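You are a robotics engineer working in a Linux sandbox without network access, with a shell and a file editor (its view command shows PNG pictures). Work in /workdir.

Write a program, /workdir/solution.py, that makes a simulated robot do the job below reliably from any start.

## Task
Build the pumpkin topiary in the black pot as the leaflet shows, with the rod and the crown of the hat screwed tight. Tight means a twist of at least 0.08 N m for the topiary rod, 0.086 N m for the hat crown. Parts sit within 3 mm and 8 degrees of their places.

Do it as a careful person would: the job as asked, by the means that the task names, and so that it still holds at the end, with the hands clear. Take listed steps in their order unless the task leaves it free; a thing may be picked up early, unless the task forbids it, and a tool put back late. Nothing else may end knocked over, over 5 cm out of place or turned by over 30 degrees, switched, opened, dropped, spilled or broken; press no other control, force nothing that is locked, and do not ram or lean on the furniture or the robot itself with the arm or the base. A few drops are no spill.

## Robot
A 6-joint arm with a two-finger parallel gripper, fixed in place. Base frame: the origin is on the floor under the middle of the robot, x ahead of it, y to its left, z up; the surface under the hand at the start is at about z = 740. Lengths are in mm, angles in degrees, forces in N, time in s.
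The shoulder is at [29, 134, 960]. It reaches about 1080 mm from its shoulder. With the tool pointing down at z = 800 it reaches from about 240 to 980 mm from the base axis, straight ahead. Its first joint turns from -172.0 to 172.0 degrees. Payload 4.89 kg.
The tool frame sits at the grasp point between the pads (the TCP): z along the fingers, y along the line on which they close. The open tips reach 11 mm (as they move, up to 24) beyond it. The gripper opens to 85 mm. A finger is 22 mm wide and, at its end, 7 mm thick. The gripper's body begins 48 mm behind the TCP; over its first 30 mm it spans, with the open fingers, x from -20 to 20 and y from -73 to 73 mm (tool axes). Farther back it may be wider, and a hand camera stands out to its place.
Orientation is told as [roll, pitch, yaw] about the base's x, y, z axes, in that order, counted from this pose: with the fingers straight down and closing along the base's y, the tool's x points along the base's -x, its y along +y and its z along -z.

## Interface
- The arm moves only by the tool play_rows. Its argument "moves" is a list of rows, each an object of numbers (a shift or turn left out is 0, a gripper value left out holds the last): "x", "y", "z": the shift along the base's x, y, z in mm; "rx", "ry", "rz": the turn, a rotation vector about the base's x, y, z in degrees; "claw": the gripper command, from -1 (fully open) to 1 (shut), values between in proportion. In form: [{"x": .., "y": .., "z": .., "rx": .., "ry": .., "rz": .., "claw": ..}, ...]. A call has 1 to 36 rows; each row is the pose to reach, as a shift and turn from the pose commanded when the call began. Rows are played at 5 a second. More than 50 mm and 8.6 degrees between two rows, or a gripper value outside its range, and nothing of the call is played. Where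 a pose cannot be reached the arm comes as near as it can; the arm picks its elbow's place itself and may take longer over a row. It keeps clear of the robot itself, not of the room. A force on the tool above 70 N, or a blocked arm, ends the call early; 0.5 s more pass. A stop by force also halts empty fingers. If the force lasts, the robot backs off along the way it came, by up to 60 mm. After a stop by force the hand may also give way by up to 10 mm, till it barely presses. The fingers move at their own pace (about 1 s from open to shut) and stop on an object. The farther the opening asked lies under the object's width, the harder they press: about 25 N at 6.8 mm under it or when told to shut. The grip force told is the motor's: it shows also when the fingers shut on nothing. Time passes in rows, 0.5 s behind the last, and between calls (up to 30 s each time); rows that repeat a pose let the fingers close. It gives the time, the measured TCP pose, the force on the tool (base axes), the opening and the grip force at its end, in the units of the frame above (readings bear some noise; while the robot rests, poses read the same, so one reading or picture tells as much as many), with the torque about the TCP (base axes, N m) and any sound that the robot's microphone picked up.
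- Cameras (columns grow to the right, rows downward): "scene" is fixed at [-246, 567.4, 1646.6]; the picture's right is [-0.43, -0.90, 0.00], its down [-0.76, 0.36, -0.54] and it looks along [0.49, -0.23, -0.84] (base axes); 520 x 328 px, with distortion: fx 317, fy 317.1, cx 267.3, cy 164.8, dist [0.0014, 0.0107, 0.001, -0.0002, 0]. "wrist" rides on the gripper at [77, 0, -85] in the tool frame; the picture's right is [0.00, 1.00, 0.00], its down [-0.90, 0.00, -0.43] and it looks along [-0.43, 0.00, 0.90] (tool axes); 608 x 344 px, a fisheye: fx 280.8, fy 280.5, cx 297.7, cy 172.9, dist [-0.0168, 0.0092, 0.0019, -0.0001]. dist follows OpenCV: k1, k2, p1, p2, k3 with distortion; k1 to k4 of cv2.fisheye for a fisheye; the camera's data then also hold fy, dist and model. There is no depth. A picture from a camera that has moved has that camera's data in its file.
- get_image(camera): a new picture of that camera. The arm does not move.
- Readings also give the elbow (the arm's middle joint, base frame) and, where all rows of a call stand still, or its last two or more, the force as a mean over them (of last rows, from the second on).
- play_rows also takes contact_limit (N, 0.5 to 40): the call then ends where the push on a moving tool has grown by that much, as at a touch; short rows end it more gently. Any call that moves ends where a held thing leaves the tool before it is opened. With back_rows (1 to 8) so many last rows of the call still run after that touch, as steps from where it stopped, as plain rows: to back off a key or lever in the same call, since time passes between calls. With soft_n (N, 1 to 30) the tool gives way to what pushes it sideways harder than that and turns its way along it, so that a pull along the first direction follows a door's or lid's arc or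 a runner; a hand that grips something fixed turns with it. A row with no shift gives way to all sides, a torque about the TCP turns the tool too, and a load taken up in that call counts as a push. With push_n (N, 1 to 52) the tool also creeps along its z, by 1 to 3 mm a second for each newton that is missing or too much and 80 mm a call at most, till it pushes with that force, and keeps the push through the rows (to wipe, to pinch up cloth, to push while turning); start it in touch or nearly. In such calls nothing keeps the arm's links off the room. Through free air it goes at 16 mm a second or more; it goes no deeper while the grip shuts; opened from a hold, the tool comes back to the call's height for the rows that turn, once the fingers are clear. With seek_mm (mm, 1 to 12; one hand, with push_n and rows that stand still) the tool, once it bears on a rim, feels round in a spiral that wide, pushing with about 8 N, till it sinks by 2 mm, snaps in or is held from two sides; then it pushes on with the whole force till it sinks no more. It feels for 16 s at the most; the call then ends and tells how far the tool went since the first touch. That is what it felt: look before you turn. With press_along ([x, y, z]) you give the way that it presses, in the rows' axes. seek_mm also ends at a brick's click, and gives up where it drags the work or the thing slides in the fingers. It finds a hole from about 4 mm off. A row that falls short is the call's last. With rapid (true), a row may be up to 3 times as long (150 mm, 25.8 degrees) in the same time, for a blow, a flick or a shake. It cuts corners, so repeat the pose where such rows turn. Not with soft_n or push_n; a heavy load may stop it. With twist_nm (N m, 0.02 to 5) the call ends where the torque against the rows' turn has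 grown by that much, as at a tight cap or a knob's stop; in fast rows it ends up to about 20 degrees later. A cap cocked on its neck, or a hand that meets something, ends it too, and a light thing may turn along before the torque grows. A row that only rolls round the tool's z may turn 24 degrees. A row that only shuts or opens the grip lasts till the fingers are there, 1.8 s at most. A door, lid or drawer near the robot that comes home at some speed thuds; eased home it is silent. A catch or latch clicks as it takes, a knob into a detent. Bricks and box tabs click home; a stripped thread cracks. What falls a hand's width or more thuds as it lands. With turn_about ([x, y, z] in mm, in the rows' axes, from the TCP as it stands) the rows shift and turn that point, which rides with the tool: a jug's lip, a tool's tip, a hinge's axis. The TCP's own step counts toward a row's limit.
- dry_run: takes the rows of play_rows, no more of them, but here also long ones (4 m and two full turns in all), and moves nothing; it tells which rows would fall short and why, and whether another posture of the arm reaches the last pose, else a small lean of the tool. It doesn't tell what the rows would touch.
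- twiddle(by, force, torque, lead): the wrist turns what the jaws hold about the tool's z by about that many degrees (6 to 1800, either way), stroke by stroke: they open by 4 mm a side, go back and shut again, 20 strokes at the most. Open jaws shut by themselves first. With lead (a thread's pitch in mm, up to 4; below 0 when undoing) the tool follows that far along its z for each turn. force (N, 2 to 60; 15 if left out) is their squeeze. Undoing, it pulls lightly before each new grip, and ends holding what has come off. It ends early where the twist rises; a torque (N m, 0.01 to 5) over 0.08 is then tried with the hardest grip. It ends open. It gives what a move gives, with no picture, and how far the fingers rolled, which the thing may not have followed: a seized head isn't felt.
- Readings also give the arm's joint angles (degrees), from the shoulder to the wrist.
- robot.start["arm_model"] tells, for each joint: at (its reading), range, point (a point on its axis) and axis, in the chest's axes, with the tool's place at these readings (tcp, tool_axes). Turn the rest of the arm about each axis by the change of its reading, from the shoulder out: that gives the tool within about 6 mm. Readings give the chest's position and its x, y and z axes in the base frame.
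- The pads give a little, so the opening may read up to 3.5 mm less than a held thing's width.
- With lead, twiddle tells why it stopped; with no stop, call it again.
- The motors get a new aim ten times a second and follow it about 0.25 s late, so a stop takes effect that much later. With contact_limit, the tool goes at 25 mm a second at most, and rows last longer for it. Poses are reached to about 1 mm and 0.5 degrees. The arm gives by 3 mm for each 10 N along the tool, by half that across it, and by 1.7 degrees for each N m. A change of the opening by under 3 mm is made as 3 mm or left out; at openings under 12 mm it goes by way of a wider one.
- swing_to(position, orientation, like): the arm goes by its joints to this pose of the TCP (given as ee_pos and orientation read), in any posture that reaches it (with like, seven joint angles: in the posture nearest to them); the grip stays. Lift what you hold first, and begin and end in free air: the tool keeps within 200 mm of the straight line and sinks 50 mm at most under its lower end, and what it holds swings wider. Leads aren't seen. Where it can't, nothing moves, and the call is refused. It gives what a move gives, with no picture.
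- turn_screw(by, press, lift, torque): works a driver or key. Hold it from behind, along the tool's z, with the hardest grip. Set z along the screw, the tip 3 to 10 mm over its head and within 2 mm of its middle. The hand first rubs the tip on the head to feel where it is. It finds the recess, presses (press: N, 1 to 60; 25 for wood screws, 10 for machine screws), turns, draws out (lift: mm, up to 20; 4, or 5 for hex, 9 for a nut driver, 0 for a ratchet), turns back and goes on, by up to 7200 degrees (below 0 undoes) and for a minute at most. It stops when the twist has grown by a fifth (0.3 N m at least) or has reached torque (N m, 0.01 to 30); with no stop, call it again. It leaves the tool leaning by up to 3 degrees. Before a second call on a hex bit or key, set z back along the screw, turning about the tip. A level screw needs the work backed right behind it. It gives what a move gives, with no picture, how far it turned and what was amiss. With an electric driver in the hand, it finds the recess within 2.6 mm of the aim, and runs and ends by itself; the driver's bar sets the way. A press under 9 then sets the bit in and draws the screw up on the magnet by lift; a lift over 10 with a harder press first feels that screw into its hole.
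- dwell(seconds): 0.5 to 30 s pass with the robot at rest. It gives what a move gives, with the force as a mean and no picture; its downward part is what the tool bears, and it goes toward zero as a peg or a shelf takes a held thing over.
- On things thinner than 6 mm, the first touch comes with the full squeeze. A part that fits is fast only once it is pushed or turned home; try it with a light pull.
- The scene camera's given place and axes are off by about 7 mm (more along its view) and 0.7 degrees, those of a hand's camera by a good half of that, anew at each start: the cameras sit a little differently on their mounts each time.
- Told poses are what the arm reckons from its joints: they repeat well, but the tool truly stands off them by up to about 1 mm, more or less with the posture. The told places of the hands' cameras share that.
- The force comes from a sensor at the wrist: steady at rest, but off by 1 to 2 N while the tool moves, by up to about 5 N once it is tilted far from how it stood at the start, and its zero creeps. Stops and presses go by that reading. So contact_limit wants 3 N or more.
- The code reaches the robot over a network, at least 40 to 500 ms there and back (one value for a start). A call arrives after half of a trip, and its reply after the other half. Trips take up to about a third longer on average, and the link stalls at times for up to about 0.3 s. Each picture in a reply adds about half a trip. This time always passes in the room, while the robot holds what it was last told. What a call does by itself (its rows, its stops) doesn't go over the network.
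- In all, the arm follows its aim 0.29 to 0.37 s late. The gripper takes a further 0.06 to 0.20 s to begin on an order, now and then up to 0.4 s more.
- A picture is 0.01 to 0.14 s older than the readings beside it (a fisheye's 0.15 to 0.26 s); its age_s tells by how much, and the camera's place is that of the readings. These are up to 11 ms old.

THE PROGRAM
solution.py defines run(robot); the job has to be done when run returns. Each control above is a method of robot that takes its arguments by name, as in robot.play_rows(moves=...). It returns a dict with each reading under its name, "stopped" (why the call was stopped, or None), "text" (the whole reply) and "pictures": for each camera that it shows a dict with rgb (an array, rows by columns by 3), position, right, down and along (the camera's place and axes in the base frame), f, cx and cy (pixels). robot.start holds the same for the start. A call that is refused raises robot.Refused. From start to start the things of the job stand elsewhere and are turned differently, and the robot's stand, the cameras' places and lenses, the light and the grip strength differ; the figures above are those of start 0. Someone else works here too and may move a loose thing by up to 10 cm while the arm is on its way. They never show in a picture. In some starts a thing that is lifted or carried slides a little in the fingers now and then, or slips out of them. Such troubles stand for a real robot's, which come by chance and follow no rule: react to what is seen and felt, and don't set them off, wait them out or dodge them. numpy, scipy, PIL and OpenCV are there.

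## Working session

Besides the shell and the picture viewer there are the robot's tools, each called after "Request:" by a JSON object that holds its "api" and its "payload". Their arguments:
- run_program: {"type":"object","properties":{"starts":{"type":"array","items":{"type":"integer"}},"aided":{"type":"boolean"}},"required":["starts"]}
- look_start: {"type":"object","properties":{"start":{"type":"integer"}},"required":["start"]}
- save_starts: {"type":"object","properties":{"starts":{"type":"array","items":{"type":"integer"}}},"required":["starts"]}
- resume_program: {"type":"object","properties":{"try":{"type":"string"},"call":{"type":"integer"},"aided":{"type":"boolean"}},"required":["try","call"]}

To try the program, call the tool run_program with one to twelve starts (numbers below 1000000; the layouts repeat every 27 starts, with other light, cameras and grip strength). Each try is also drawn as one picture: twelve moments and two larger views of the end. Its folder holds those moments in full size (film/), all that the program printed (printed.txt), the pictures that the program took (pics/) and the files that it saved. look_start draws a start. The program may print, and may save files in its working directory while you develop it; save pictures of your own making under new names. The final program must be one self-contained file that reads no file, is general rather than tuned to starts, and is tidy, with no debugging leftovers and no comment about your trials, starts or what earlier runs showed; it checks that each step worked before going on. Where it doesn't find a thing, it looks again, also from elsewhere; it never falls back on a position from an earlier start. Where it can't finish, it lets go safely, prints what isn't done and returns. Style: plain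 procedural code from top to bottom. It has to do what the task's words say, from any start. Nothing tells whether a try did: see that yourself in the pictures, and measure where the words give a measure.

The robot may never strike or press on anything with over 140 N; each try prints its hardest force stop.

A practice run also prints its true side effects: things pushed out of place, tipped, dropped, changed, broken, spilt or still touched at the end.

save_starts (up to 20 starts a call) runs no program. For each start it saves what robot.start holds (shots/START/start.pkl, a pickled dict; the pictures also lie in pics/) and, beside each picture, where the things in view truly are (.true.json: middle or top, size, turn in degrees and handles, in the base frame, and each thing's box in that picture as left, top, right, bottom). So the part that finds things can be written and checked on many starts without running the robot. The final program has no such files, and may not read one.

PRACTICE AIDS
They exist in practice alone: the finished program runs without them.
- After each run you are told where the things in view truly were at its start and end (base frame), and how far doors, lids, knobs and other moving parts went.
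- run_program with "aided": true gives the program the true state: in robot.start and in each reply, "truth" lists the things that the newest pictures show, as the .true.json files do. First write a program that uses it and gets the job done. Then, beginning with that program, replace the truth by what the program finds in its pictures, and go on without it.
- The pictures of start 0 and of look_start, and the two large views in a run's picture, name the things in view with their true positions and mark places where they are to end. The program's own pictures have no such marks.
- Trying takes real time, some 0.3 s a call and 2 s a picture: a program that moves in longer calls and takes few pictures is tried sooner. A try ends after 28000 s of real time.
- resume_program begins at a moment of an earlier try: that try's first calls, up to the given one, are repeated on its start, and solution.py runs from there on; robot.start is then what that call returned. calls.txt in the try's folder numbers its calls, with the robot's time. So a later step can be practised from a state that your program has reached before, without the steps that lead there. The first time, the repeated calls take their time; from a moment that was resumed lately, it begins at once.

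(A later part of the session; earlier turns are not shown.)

View /workdir/dev/m1.png

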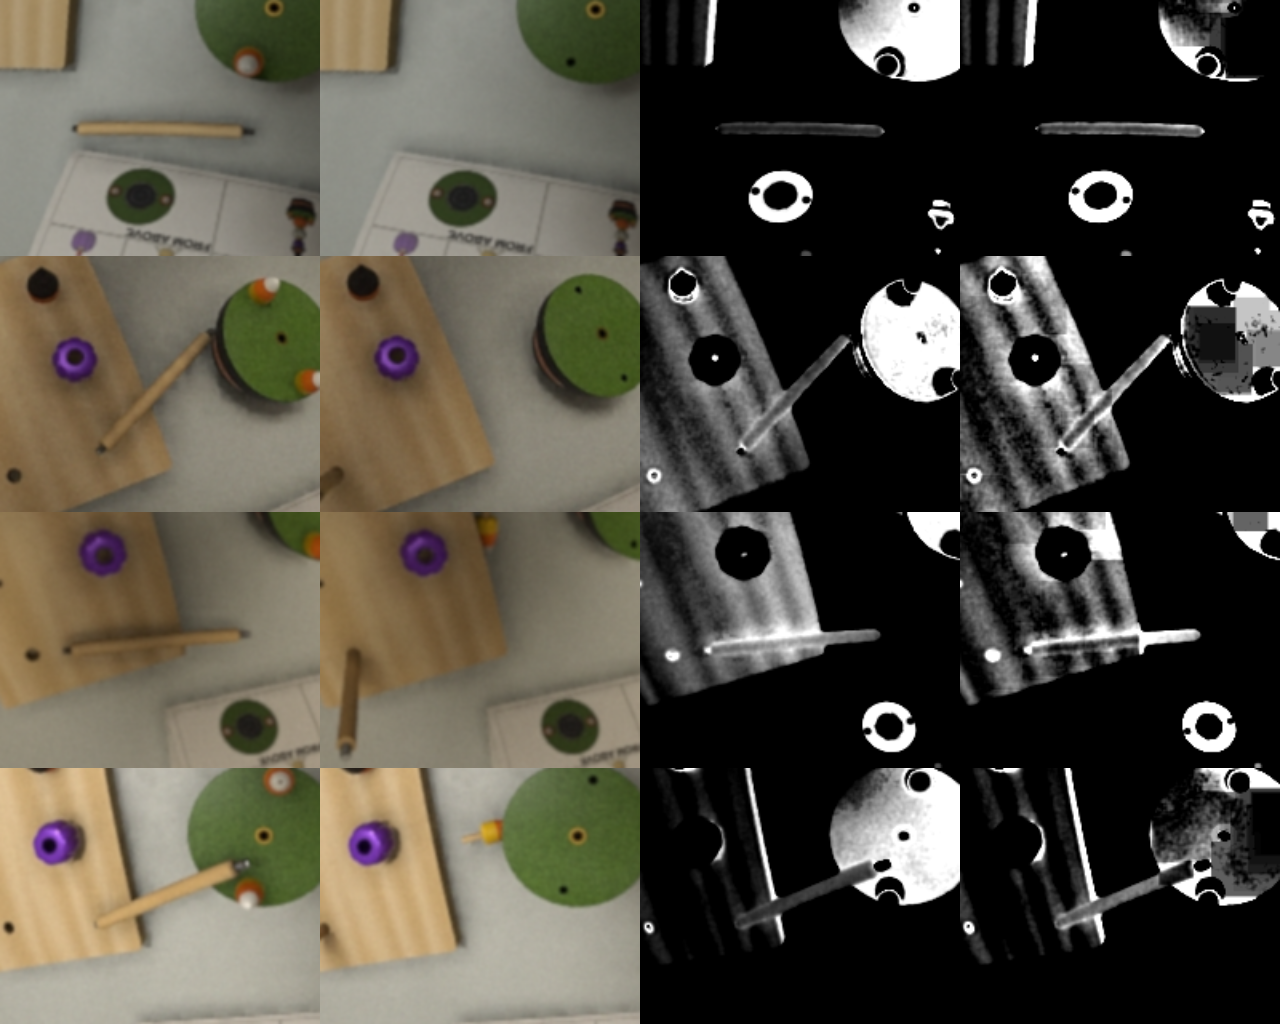

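```bash
cd /workdir && wc -l dev/p*.py && cat dev/p1_motion.py
```

```text
  406 dev/p1_motion.py
  199 dev/p2_fit.py
  277 dev/p3_find.py
  148 dev/p4_look.py
  556 dev/p5_task.py
   10 dev/pics.py
 1596 total
"""Build the pumpkin topiary in the black pot, in the order of the leaflet.

Lengths are in mm, angles in degrees and forces in N, all in the base frame.
"""
import itertools
import math

import cv2
import numpy as np
from scipy.ndimage import map_coordinates
from scipy.spatial.transform import Rotation

UP = np.array([0.0, 0.0, 1.0])
HAND_DOWN = np.diag([-1.0, 1.0, -1.0])

# The arm: shoulder height on the first axis, link lengths, sideways offset of the wrist.
ARM_BASE = np.array([60.0, 0.0, 960.0])
UPPER_ARM, FOREARM, WRIST_SIDE, WRIST_LINK, HAND_LENGTH = 425.0, 392.2, 133.8, 99.9, 242.0
CAMERA_AT = np.array([77.0, 0.0, -85.0])
CAMERA_AXES = np.array([[0.0, -0.903, -0.430], [1.0, 0.0, 0.0], [0.0, -0.430, 0.903]])
FULL_OPEN = 85.0
GAMMA = 2.2

# The parts: radius and length along their own axis; for tapering ones also heights and their radii.
SIZE = {'pot': (61.0, 80.0), 'rod': (7.0, 194.0), 'pick': (11.5, 60.0), 'crown': (16.0, 58.0),
        'collar': (28.0, 10.0), 'large': (30.0, 46.0), 'medium': (26.0, 40.0),
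        'small': (22.0, 34.0), 'bead': (13.5, 18.0), 'brim': (28.5, 9.0)}
TAPERS = {'pot': ([-40, 14, 16], [46, 55, 61]),
          'pick': ([-13, -11, 3, 30], [4, 11.5, 11.5, 2]), 'crown': ([-15, 29], [16, 2]),
          'large': ([-23, -10, 10, 23], [21, 30, 30, 21]), 'medium': ([-20, -9, 9, 20], [19, 26, 26, 19]),
          'small': ([-17, -8, 8, 17], [17, 22, 22, 17])}
BOARD_HALF, BOARD_HEIGHTS = np.array([99.5, 129.5]), (12.0, 26.0)
LEAFLET_HALF, LEAFLET_HEIGHT, LEAFLET_SLOPE = np.array([210.0, 97.0]), 265.0, 62.0
LEAFLET_FACE = np.array([[-210, -97, 0], [210, -97, 0], [210, 44, 265], [-210, 44, 265]], float)

# The leaflet's steps: the part's name, its kind, and where its middle ends in the frame of the pot.
POT_TOP, PICK_HOLE, ROD_SEAT, ROD_SUNK = 40.0, 47.0, 128.0, 22.0
STEPS = [('first pick', 'pick', (PICK_HOLE, 0, 50)), ('second pick', 'pick', (-PICK_HOLE, 0, 50)),
         ('rod', 'rod', (0, 0, ROD_SEAT)), ('leaf collar', 'collar', (0, 0, 45)),
         ('large pumpkin', 'large', (0, 0, 73)), ('first bead', 'bead', (0, 0, 105)),
         ('medium pumpkin', 'medium', (0, 0, 134)), ('second bead', 'bead', (0, 0, 163)),
         ('small pumpkin', 'small', (0, 0, 189)), ('hat brim', 'brim', (0, 0, 210.5)),
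         ('hat crown', 'crown', (0, 0, 244))]
SEATS = {name: np.array(seat, float) for name, _, seat in STEPS}
SCREWED = ('rod', 'crown')
RINGS = ('collar', 'large', 'bead', 'medium', 'small', 'brim')
LOWEST_JOINTS, HIGHEST_JOINTS = np.array([-160, -16, 14, -60, 18, -168]), np.array([160, 105, 154, 262, 162, 168])
FIXED = 0.001   # the slack of a quantity that a fit may not change

state = {}      # the robot, its last readings, the camera's calibration, the fixed furniture
things = {}     # name -> {'kind', 'pos' (middle), 'axis'} of every part as last seen


class Trouble(Exception):
    """A step did not work as planned."""


# ---------------------------------------------------------------- geometry

def unit(v):
    return np.asarray(v, float) / np.linalg.norm(v)


def turn(vector):
    return Rotation.from_rotvec(vector, degrees=True).as_matrix()


def turn_between(a, b):
    return Rotation.from_matrix(b @ a.T).as_rotvec(degrees=True)


def heading(angle):
    return np.array([math.cos(math.radians(angle)), math.sin(math.radians(angle)), 0.0])


def bearing(v):
    return math.degrees(math.atan2(v[1], v[0]))


def tilt_of(axis):
    return math.degrees(math.acos(np.clip(axis[2], -1, 1)))


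def direction(around, tilt):
    return heading(around) * math.sin(math.radians(tilt)) + UP * math.cos(math.radians(tilt))


def frame_along(axis):
    x = unit(np.cross([0.01, 1.0, 0.02], axis))
    return np.column_stack([x, np.cross(axis, x), axis])


def hand(yaw, lean=0.0):
    """Tool axes with the jaws level; a lean below zero puts the camera on the low side."""
    ahead, side = heading(yaw), heading(yaw + 90)
    c, s = math.cos(math.radians(lean)), math.sin(math.radians(lean))
    return np.column_stack([-ahead * c + UP * s, side, -ahead * s - UP * c])


# ---------------------------------------------------------------- arm model

def joints_for(p, R):
    """The six joint angles of the elbow-up posture, or None if out of reach."""
    z = R[:, 2]
    wrist = p - HAND_LENGTH * z - ARM_BASE
    radius = math.hypot(wrist[0], wrist[1])
    if radius < WRIST_SIDE + 20:
        return None
    q1 = bearing(wrist) - math.degrees(math.asin(WRIST_SIDE / radius))
    ahead, side = heading(q1), heading(q1 + 90)
    link = np.cross(z, side)
    sine = np.linalg.norm(link)
    if sine < 0.05:
        return None
    link /= sine
    u, v = (wrist - WRIST_LINK * link) @ ahead, wrist[2] - WRIST_LINK * link[2]
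    bend = (u * u + v * v - UPPER_ARM ** 2 - FOREARM ** 2) / (2 * UPPER_ARM * FOREARM)
    if abs(bend) > 1:
        return None
    q3 = math.acos(bend)
    q2 = math.atan2(u, v) - math.atan2(FOREARM * math.sin(q3), UPPER_ARM + FOREARM * bend)
    q4 = (math.degrees(q2 + q3 - math.atan2(link @ ahead, link[2])) + 170) % 360 - 80
    q5, q6 = math.atan2(sine, z @ side), math.atan2(R[:, 1] @ link, -R[:, 0] @ link)
    return np.array([q1, math.degrees(q2), math.degrees(q3), q4, math.degrees(q5), math.degrees(q6)])


def arm_at(q):
    """The tool's pose at these joint angles, and balls (x, y, z, radius) round wrist and forearm."""
    q2, q3, q4, q5, q6 = np.radians(q[1:])
    ahead, side = heading(q[0]), heading(q[0] + 90)
    upper, fore, link = (ahead * math.sin(a) + UP * math.cos(a)
                         for a in (q2, q2 + q3, q2 + q3 - q4 + math.pi / 2))
    end = ARM_BASE + UPPER_ARM * upper + FOREARM * fore
    corner = end + WRIST_SIDE * side
    wrist = corner + WRIST_LINK * link
    z = side * math.cos(q5) + np.cross(side, link) * math.sin(q5)
    x = -link * math.cos(q6) - np.cross(z, link) * math.sin(q6)
    centres = [wrist, wrist - 30 * z, corner, corner - 30 * link, end + 67 * side, end, end - 20 * side,
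               end - 70 * fore, end - 140 * fore, end - 210 * fore]
    return wrist + HAND_LENGTH * z, np.column_stack([x, np.cross(z, x), z]), np.c_[centres, np.full(10, 62.0)]


def posture_ok(q, leeway=0.0):
    """Within the joints' ranges, away from singular postures, the elbow clear of the stand."""
    return (q is not None and (q > LOWEST_JOINTS - leeway).all() and (q < HIGHEST_JOINTS + leeway).all()
            and q[1] > (q[0] - 65) / 3 - 15 - leeway)


def tip_reach(width):
    """How far the finger tips stand beyond the TCP at this opening."""
    return 11 + 0.93 * (math.sqrt(57.15 ** 2 - (37.6 - (FULL_OPEN - width) / 2) ** 2) - 43.0)


def hand_balls(width):
    """Balls (x, y, z, radius) that cover the hand, in tool axes; those far back hold a margin."""
    tip, balls = tip_reach(width), []
    for s in (-1, 1):
        for x in (-11, 0, 11):
            balls += [(x, s * (width / 2 + y), tip - z, 0) for y in (0, 7) for z in (0, 8)]
            balls += [(x * 0.8, s * (width / 2 + 12), tip - z, 0) for z in (5, 14, 23)]
            balls += [(x * 0.5, s * (width / 2 + 6), tip - z, 6) for z in (18, 28)]
        balls += [(0, s * (width / 2 + 11), tip - 44, 16), (0, s * (width / 4 + 40), -48, 20),
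                  (0, s * 56, -74, 22), (0, s * 20, -72, 24), (-52, s * 14, -90, 8)]
    balls += [(x, y, -51, 3) for x in (-17, -6, 6, 17) for y in (-14, 0, 14)]
    balls += [(x, 0, z, 5) for x in (-15, 15) for z in (-62, -74)]
    balls += [(0, 0, z, 46) for z in (-122, -160, -198)]
    return np.array(balls + [(-38, 0, -107, 25), (83, 0, -103, 24), (55, 0, -118, 16)], float)


# ---------------------------------------------------------------- free space

def in_frame(points, place):
    """Level coordinates of points in the frame (x, y, yaw) of a board or of the leaflet."""
    return (points[..., :2] - place[:2]) @ np.column_stack([heading(place[2])[:2], heading(place[2] + 90)[:2]])


def outside(a, b):
    """Signed distance from a corner, given the signed distances from its two faces."""
    return np.hypot(np.maximum(a, 0), np.maximum(b, 0)) + np.minimum(np.maximum(a, b), 0)


def distance(points, skip=()):
    """Distance of points from the nearest known thing but the skipped ones."""
    height = points[..., 2] - state['table']
    gap = height.copy()
    for board in state['boards']:
        gap = np.minimum(gap, outside((np.abs(in_frame(points, board)) - BOARD_HALF).max(-1) - 1, height - board[3]))
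    if state['leaflet'] is not None:
        local, slope = in_frame(points, state['leaflet']), math.radians(LEAFLET_SLOPE)
        face = height * math.cos(slope) - (local[..., 1] + LEAFLET_HALF[1]) * math.sin(slope)
        sides = np.maximum(np.abs(local[..., 0]) - LEAFLET_HALF[0], np.abs(local[..., 1]) - LEAFLET_HALF[1])
        gap = np.minimum(gap, np.maximum(outside(sides, height - LEAFLET_HEIGHT), face) - 10)
    for name, thing in things.items():
        if name not in skip:
            radius, length = SIZE[thing['kind']]
            offset = points - thing['pos']
            along = offset @ thing['axis']
            across = np.sqrt(np.maximum((offset * offset).sum(-1) - along * along, 0))
            if thing['kind'] in TAPERS:
                radius = np.interp(along, *TAPERS[thing['kind']])
            gap = np.minimum(gap, outside(across - radius, np.abs(along) - length / 2) - 1.5)
    return gap


def load_balls(load):
    """Balls that cover a held part, in tool axes."""
    radius, length = SIZE[load['kind']]
    if length < 2 * radius:
        spokes = np.linalg.svd(load['axis'][None])[2][1:]
        centres = [load['pos'] + (radius - length / 2) * heading(a)[:2] @ spokes for a in range(0, 360, 45)]
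        return np.c_[centres, np.full(8, length / 2)]
    steps = np.linspace(4 - length / 2, length / 2 - 4, math.ceil(length / 11))
    radii = np.interp(steps, *TAPERS.get(load['kind'], ([0], [radius])))
    return np.c_[load['pos'] + steps[:, None] * load['axis'], np.minimum(radii, length / 2 + 2 - np.abs(steps))]


def clearances(poses, width, load=None, skip=(), leeway=0.0):
    """For each pose the least gap between the arm, with its load, and the room; -inf if unreachable."""
    balls = hand_balls(width) if load is None else np.vstack([hand_balls(width), load_balls(load)])
    gaps = np.full(len(poses), -np.inf)
    reached, bodies = [], []
    for i, (p, R) in enumerate(poses):
        q = joints_for(p, R)
        if posture_ok(q, leeway):
            reached.append(i)
            bodies.append(np.vstack([np.c_[p + balls[:, :3] @ R.T, balls[:, 3]], arm_at(q)[2]]))
    if reached:
        bodies = np.array(bodies)
        gaps[reached] = (distance(bodies[..., :3], skip) - bodies[..., 3]).min(1)
    return gaps


def support_under(points):
    """Height of the table, the board or the pot under points."""
    boards = sum(board[3] * (np.abs(in_frame(points, board)) < BOARD_HALF).all(-1) for board in state['boards'])
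    over_pot = np.linalg.norm(points[..., :2] - things['pot']['pos'][:2], axis=-1) < SIZE['pot'][0]
    return state['table'] + np.maximum(boards, SIZE['pot'][1] * over_pot)


# ---------------------------------------------------------------- moving

def take_readings(reply):
    state['reply'] = reply
    state['p'] = np.array(reply['ee_pos'], float)
    state['R'] = Rotation.from_euler('xyz', reply['orientation'], degrees=True).as_matrix() @ HAND_DOWN
    state['width'] = reply['grip_width']
    state['aim'] = (state['p'], state['R'])
    return reply


def rows_for(poses):
    p0, R0 = state['aim']
    return [dict(zip(('x', 'y', 'z', 'rx', 'ry', 'rz'), np.r_[p - p0, turn_between(R0, R)].tolist()),
                 claw=state['claw']) for p, R in poses]


def play(poses, **limits):
    """Play the poses as rows. Returns True if a touch or twist limit ended them early."""
    for first in range(0, len(poses), 22):
        part = poses[first:first + 22]
        start = state['aim'][0]
        reply = take_readings(state['robot'].play_rows(moves=rows_for(part), **limits))
        p, R = part[-1]
        if reply['stopped']:
            if limits and 'asked' in reply['stopped']:
                if 'contact_limit' in limits and np.linalg.norm(p - start) > 0.1:
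                    line = unit(p - start)
                    state['aim'] = (start + line * ((state['p'] - start) @ line), R)
                return True
            raise Trouble(reply['stopped'])
        if 'out of reach' in reply['text']:
            note(reply['text'], reply['joint angles'], joints_for(p, R))  #DEV
            raise Trouble('the arm fell short of a pose')
        if 'push_n' not in limits:
            blend = 0.4 if np.linalg.norm(state['p'] - p) < 4 else 1.0
            state['aim'] = (p + blend * (state['p'] - p), turn(blend * turn_between(R, state['R'])) @ R)
    return False


def line(start, end, step=35.0):
    shift, swing = end[0] - start[0], turn_between(start[1], end[1])
    count = max(1, math.ceil(np.linalg.norm(shift) / step), math.ceil(np.linalg.norm(swing) / 7.9))
    return [(start[0] + shift * f, turn(swing * f) @ start[1]) for f in np.arange(1, count + 1) / count]


def go(p, R=None, step=20.0, settle=1, **limits):
    """Move along a straight line."""
    end = (np.asarray(p, float), state['aim'][1] if R is None else R)
    return play(line(state['aim'], end, step) + [end] * settle, **limits)


def shift(offset, **options):
    return go(state['aim'][0] + offset, **options)


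def set_jaws(width):
    state['claw'] = float(np.clip(1 - 2 * width / FULL_OPEN, -1, 1))
    play([state['aim']] * 3)


def arc(start, end):
    """Poses from start to end that turn the joints evenly, at an evenly changing height."""
    qa, qb = joints_for(*start), joints_for(*end)
    if qa is None or qb is None:
        return None
    count = max(1, math.ceil(np.abs(qb - qa).max() / 6.5), math.ceil(np.linalg.norm(end[0] - start[0]) / 30))
    while True:
        poses = [start]
        for f in np.arange(1, count + 1) / count:
            p, R, _ = arm_at(qa + f * (qb - qa))
            poses.append((np.r_[p[:2], start[0][2] + f * (end[0][2] - start[0][2])], R))
        if all(np.linalg.norm(b[0] - a[0]) < 42 and np.linalg.norm(turn_between(a[1], b[1])) < 7.8
               for a, b in zip(poses, poses[1:])):
            return poses[1:]
        count += 1 + count // 5


def raised(pose, height, drawn_in):
    """The pose lifted to a height and, if asked, drawn to a radius that is easy for the arm."""
    p = np.r_[pose[0][:2], height]
    if drawn_in:
        spoke = (p - ARM_BASE) * [1, 1, 0]
        p += unit(spoke) * np.clip(np.linalg.norm(spoke), 560, 700) - spoke
    return p, pose[1]


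def kept_low(start, across, end, width, load):
    """A level way across, lowered wherever there is room and the pot is far, so that a load cannot fall far."""
    heights = np.arange(across[0][0][2], min(start[0][2], end[0][2]) - 1, -15)
    poses, lows = [start] + across, []
    for p, R in poses:
        clear = clearances([(np.r_[p[:2], z], R) for z in heights], width, load) > 22
        far = np.linalg.norm((p - things['pot']['pos'])[:2]) > 170
        lows.append(heights[max(0, far * np.cumprod(clear).sum() - 1)])
    way = [start] + [(np.r_[p[:2], max(lows[max(0, i - 1):i + 2])], R) for i, (p, R) in enumerate(poses)] + [end]
    return [pose for a, b in zip(way, way[1:]) for pose in line(a, b, 28)]


def route(start, end, width, load, low=False):
    """A clear way between two poses (up, across and down), or None. Near its ends it may be as tight as they are."""
    tight = np.clip(clearances([start, end], width, load, leeway=2.5), [-20, -6], 3) - 0.5
    top = max(start[0][2], end[0][2])
    for drawn_in in (False, True):
        for height in [top] + [z for z in state['table'] + np.array([110, 170, 230, 290, 340, 390]) if z > top]:
            a, b = (raised(pose, height, drawn_in) for pose in (start, end))
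            across = arc(a, b)
            if across is None:
                continue
            up, down = line(start, a, 25), line(b, end, 25)
            reach = np.array([[np.linalg.norm(p - start[0]), np.linalg.norm(p - end[0])] for p, _ in across])
            needed = np.r_[np.full(len(up), tight[0]), np.minimum((np.maximum(tight, 0) + reach / 4).min(1), 22),
                           np.full(len(down), tight[1])]
            if (clearances(up + across + down, width, load, leeway=2.5) >= needed).all():
                return kept_low(start, across, end, width, load) if low and not drawn_in else up + across + down
    return None


def travel(p, R):
    """Take the hand, with whatever it holds, to a pose in free air."""
    poses = route(state['aim'], (p, R), state['width'], state['load'], low=state['load'] is not None)
    if poses is None:
        raise Trouble('no clear way for the arm')
    play(poses + [(p, R)] * 2)


def effort(p, R):
    """A measure of how far the joints have to turn to reach a pose."""
    return np.abs(joints_for(p, R) - joints_for(*state['aim'])) @ [1.0, 1.0, 1.0, 0.6, 0.6, 0.3]


# ---------------------------------------------------------------- viewpoints

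def open_sight(u, v):
    """Whether pixels of the wrist camera show the room rather than the open fingers or the lens's rim."""
    side = np.abs(u - 300)
    return ((v > 2) & (np.hypot(u - 298, v - 173) < 292)
            & ((v < 198) | ((side < 70) & (v < 315)) | ((side > 130) & (v < 198 + (side - 130) * 0.75))))


def viewpoints(target, count, skip):
    """Clear poses from which the wrist camera sees a point from well spread directions."""
    options = []
    for slant, reach, cost in ((34, 235, 0), (24, 290, 25), (18, 380, 50)):
        for around in range(0, 360, 20):
            eye = target + reach * direction(around, slant)
            sight = target + np.linspace(0.12, 1, 12)[:, None] * (eye - target)
            if distance(sight, skip).min() < 12:
                continue
            for swing, lean, extra in ((0, 0, 0), (50, 0, 12), (-50, 0, 12), (0, -15, 20), (55, -15, 30), (-55, -15, 30)):
                R = hand(around + 180 + swing, lean)
                x, y, z = (target - eye) @ R @ CAMERA_AXES
                if -0.38 < y / z < (0.3 if swing == 0 and state['load'] is None else -0.02) and abs(x / z) < 0.8:
                    options.append((eye - R @ CAMERA_AT, R, around, cost + extra))
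    gaps = clearances([o[:2] for o in options], state['width'], state['load'])
    options = [o for o, gap in zip(options, gaps) if gap > 14]
    costs = np.array([o[3] + 0.1 * effort(*o[:2]) for o in options])
    chosen, taken = [], []
    while options and len(chosen) < count:
        spread = [min([abs((o[2] - a + 180) % 360 - 180) for a in taken] + [120]) for o in options]
        best = options[int(np.argmax(spread - costs))]
        if best[2] in taken:
            break
        chosen.append(best)
        taken.append(best[2])
    sense = 1 if joints_for(*state['aim'])[5] < 0 else -1
    return sorted((o[:2] for o in chosen), key=lambda pose: sense * joints_for(*pose)[5])
```

```bash
cd /workdir && cat dev/p2_fit.py
```

```text
# ---------------------------------------------------------------- camera

def view_of(picture):
    light = cv2.GaussianBlur((picture['rgb'].astype(np.float32) + 4) ** GAMMA, (0, 0), 0.7)
    return dict(picture, rgb=light, tones=tones(np.log(light)), jaws_open=state['load'] is None,
                axes=np.column_stack([picture['right'], picture['down'], picture['along']]))


def snapshot():
    reply = state['robot'].get_image(camera='wrist')
    dev_shot(reply)  #DEV
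    return view_of(reply['pictures']['wrist'])


def camera_of(view):
    """The wrist camera's true place and axes, corrected for how it sits on its mount."""
    return view['position'] + view['axes'] @ state['mount'][0], view['axes'] @ state['mount'][1]


def project(view, points):
    eye, axes = camera_of(view)
    x, y, z = np.moveaxis((points - eye) @ axes, -1, 0)
    radius = np.hypot(x, y) + 1e-9
    angle = np.arctan2(radius, z)
    scale = state['mount'][2] * angle * np.polyval(np.r_[view['dist'][::-1], 1.0], angle ** 2) / radius
    return np.stack([view['cx'] + view['f'] * scale * x, view['cy'] + view['fy'] * scale * y], -1)


def in_sight(view, pixels):
    u, v = pixels[..., 0], pixels[..., 1]
    if view['jaws_open']:
        return open_sight(u, v)
    return (v > 2) & (v < 340) & (np.hypot(u - 298, v - 173) < 292)


def sample(image, pixels):
    u, v = np.moveaxis(pixels.astype(np.float32), -1, 0)
    return cv2.remap(image, u, v, cv2.INTER_LINEAR, borderMode=cv2.BORDER_REPLICATE)


def tones(logs):
    """Redness, yellowness and brightness from the logarithms of red, green and blue light."""
    red, green, blue = np.moveaxis(logs, -1, 0) / GAMMA
    return red - green, (red + green) / 2 - blue, (red + green + blue) / 3


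# ---------------------------------------------------------------- fitting outlines to edges
# A shape is a list of pieces: points, with the surface's normals if they form a fixed line.

def circle(radius, height, x=0.0, count=40):
    angles = np.arange(count) * 2 * math.pi / count
    return np.column_stack([x + radius * np.cos(angles), radius * np.sin(angles), np.full(count, height)])


def solid(*profile):
    """A convex body turned from (radius, height) pairs; its silhouette is what shows."""
    return np.vstack([circle(r, h) for r, h in profile]), None


def rim(radius, height, facing, x=0.0, count=24):
    """A circle on an end face that looks up (1) or down (-1)."""
    return circle(radius, height, x, count), np.tile(facing * UP, (count, 1))


def band(radius, height, slope):
    """The line between two colours on a cone's side."""
    return circle(radius, height), circle(math.cos(math.radians(slope)), math.sin(math.radians(slope)))


def barrel(radius, half, taper):
    """A bored part that is the same at both ends."""
    side = [(radius * (1 - taper * abs(f) ** 3), half * f) for f in (-1, -0.8, -0.5, 0, 0.5, 0.8, 1)]
    return [solid(*side), rim(8, half, 1), rim(8, -half, -1)]


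def rectangle(corners):
    points = np.vstack([np.linspace(a, b, 22)[1:-1] for a, b in zip(corners, np.roll(corners, -1, 0))])
    return points, np.tile(UP, (len(points), 1))


def rod_from(height):
    """The rod from a height above its middle up to the end of its stud."""
    stud = [solid((4, max(84, height)), (4, 94), (2, 97))]
    return [solid((7, height), (7, 81.5), (4.5, 84))] + stud if height < 80 else stud


SHAPES = {
    'rod': rod_from(-88) + [solid((4, -97), (4, -88))],
    'pick': [solid((10.5, -10), (11.2, -6), (10.8, 3), (6.8, 18), (3.6, 27), (0.3, 30)), solid((3.5, -30), (3.5, -10)),
             band(10.8, 3, 10), band(6.8, 18, 15)],
    'crown': [solid((16, -29), (16, -15), (1.2, 29.5)), band(16, -15, 10)],
    'collar': barrel(28.2, 4.9, 0), 'brim': barrel(28.4, 4.2, 0), 'bead': barrel(13.1, 8.8, 0.13),
    'large': barrel(28.6, 22.8, 0.36), 'medium': barrel(25.5, 19.8, 0.33), 'small': barrel(21.2, 17, 0.25),
    'board': [rectangle(np.c_[BOARD_HALF * [[1, 1], [-1, 1], [-1, -1], [1, -1]], np.zeros(4)])],
    'leaflet': [rectangle(LEAFLET_FACE)],
}


def topiary_shape():
    """The pot's top with its free holes, the picks that stand in it and the rod's bare length."""
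    placed = [thing for thing in things.values() if 'seat' in thing]
    shape = [rim(60.4, POT_TOP, 1, count=60)]
    shape += [rim(4, POT_TOP, 1, x) for x in (0, PICK_HOLE, -PICK_HOLE) if all(t['seat'][0] != x for t in placed)]
    shape += [(SHAPES[t['kind']][0][0] + t['seat'], None) for t in placed if t['kind'] in ('pick', 'crown')]
    kinds = [thing['kind'] for thing in placed]
    if 'rod' in kinds and 'crown' not in kinds:
        covered = POT_TOP + sum(SIZE[kind][1] for kind in kinds if kind in RINGS)
        shape += [(points + ROD_SEAT * UP, None) for points, _ in rod_from(covered - ROD_SEAT)]
    return shape


def outline(shape, pos, frame, view):
    """The points of a thing at which a view should show an edge, their pixels and the edges' normals."""
    eye, pieces = camera_of(view)[0], []
    for points, normals in shape:
        points = pos + points @ frame.T
        pixels = project(view, points)
        if normals is None:
            order = cv2.convexHull(pixels.astype(np.float32), returnPoints=False)[:, 0]
            order = np.r_[order, order[0]]
            way = np.r_[0, np.cumsum(np.linalg.norm(np.diff(pixels[order], axis=0), axis=1))]
            steps = np.linspace(0, way[-1], int(np.clip(way[-1] / 2.5, 12, 100)), endpoint=False)
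            points = np.column_stack([np.interp(steps, way, points[order, i]) for i in range(3)])
            pixels = project(view, points)
        tangent = np.roll(pixels, -1, 0) - np.roll(pixels, 1, 0)
        across = tangent[:, ::-1] * [1, -1] / (np.linalg.norm(tangent, axis=1)[:, None] + 1e-9)
        shown = in_sight(view, pixels)
        if 'hidden' in view:
            shown &= sample(view['hidden'], pixels[None])[0] == 0
        if normals is not None:
            shown &= ((eye - points) * (normals @ frame.T)).sum(1) > 0.25 * np.linalg.norm(eye - pos)
        pieces.append((np.c_[points, pixels, across], shown, normals is None))
    bodies = [piece for piece in pieces if piece[2]]
    for (front, _, _), (behind, shown, _) in itertools.permutations(bodies, 2):
        shown &= (behind[:, 3:5] @ front[:, 5:].T - (front[:, 3:5] * front[:, 5:]).sum(1)).max(1) > 1
    return np.hsplit(np.vstack([rows[shown] for rows, shown, _ in pieces]), [3, 5])


def nearest_edges(view, pixels, across, reach):
    """How far along each normal the likeliest edge lies, in pixels, and how clear it is (0 to 1)."""
    steps = np.arange(-reach - 1, reach + 1.1, 0.5)
    lines = pixels[:, None] + steps[:, None] * across[:, None]
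    along = (across[:, ::-1] * [1, -1])[:, None]
    colours = sum(sample(view['rgb'], lines + side * along) for side in (-1, 0, 1)) / 3
    red, yellow, light = tones((colours[:, 2:] - colours[:, :-2]) / (colours.mean(1, keepdims=True) + 600))
    steep = np.sqrt(light ** 2 + 3 * red ** 2 + yellow ** 2)
    before, middle, after = steep[:, :-2], steep[:, 1:-1], steep[:, 2:]
    steps, rows = steps[2:-2], np.arange(len(pixels))
    clear = (middle >= before) * (middle > after) * middle ** 2 / (middle ** 2 + 0.06 ** 2)
    best = np.argmax(clear * np.sqrt(middle) * np.exp(-(steps / reach) ** 2), 1)
    fine = 0.25 * (before - after) / np.minimum(before + after - 2 * middle, -1e-6)
    return steps[best] + np.clip(fine[rows, best], -0.25, 0.25), clear[rows, best]


def fit(shape, pos, frame, views, slack, reaches, basis=np.eye(3), calibrate=False):
    """Shift and turn a thing till its outline lies on the edges that the views show.

    The slack gives the likely error of the start along and about the basis's axes; the reaches
    tell how many pixels away edges are sought in each round. With calibrate, the camera's mount
    is corrected too. Returns the pose and the share of the outline that was found.
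    """
    spread = np.r_[slack, 2.5, 2.5, 7.0, 0.4, 0.4, 0.4, 0.01] if calibrate else np.array(slack, float)
    moved, share = np.zeros(len(spread)), 0.0
    for reach in reaches:
        slopes, errors, weights = [], [], []
        for view in views:
            points, pixels, across = outline(shape, pos, frame, view)
            if len(points):
                error, weight = nearest_edges(view, pixels, across, reach)
                eye, axes = camera_of(view)
                pull = ((project(view, points + 0.1 * np.eye(3)[:, None]) - pixels) * across).sum(-1).T / 0.1
                slope = [pull @ basis, np.radians(np.cross(points - pos, pull)) @ basis]
                if calibrate:
                    slope += [-pull @ axes, -np.radians(np.cross(points - eye, pull)) @ axes,
                              ((pixels - [view['cx'], view['cy']]) * across).sum(1, keepdims=True)]
                slopes.append(np.hstack(slope))
                errors.append(error)
                weights.append(weight)
        if not errors:
            return pos, frame, 0.0
        slopes, errors, weights = np.vstack(slopes), np.concatenate(errors), np.concatenate(weights)
        step = np.zeros(len(spread))
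        for scale in (1.0, 0.5, 0.3, 0.3):
            trust = weights / (1 + ((errors - slopes @ step) / (scale * reach)) ** 2) ** 2
            step = np.linalg.solve(slopes.T @ (trust[:, None] * slopes) + np.diag(spread ** -2.0),
                                   slopes.T @ (trust * errors) - moved / spread ** 2)
        moved += step
        pos, frame = pos + basis @ step[:3], turn(basis @ step[3:6]) @ frame
        if calibrate:
            offset, tilt, zoom = state['mount']
            state['mount'] = (offset + step[6:9], tilt @ turn(step[9:12]), zoom + step[12])
        share = float(np.mean(weights * np.exp(-((errors - slopes @ step) / 1.2) ** 2)))
    return pos, frame, share


def best_fit(fits):
    return max(fits, key=lambda result: result[2])
```

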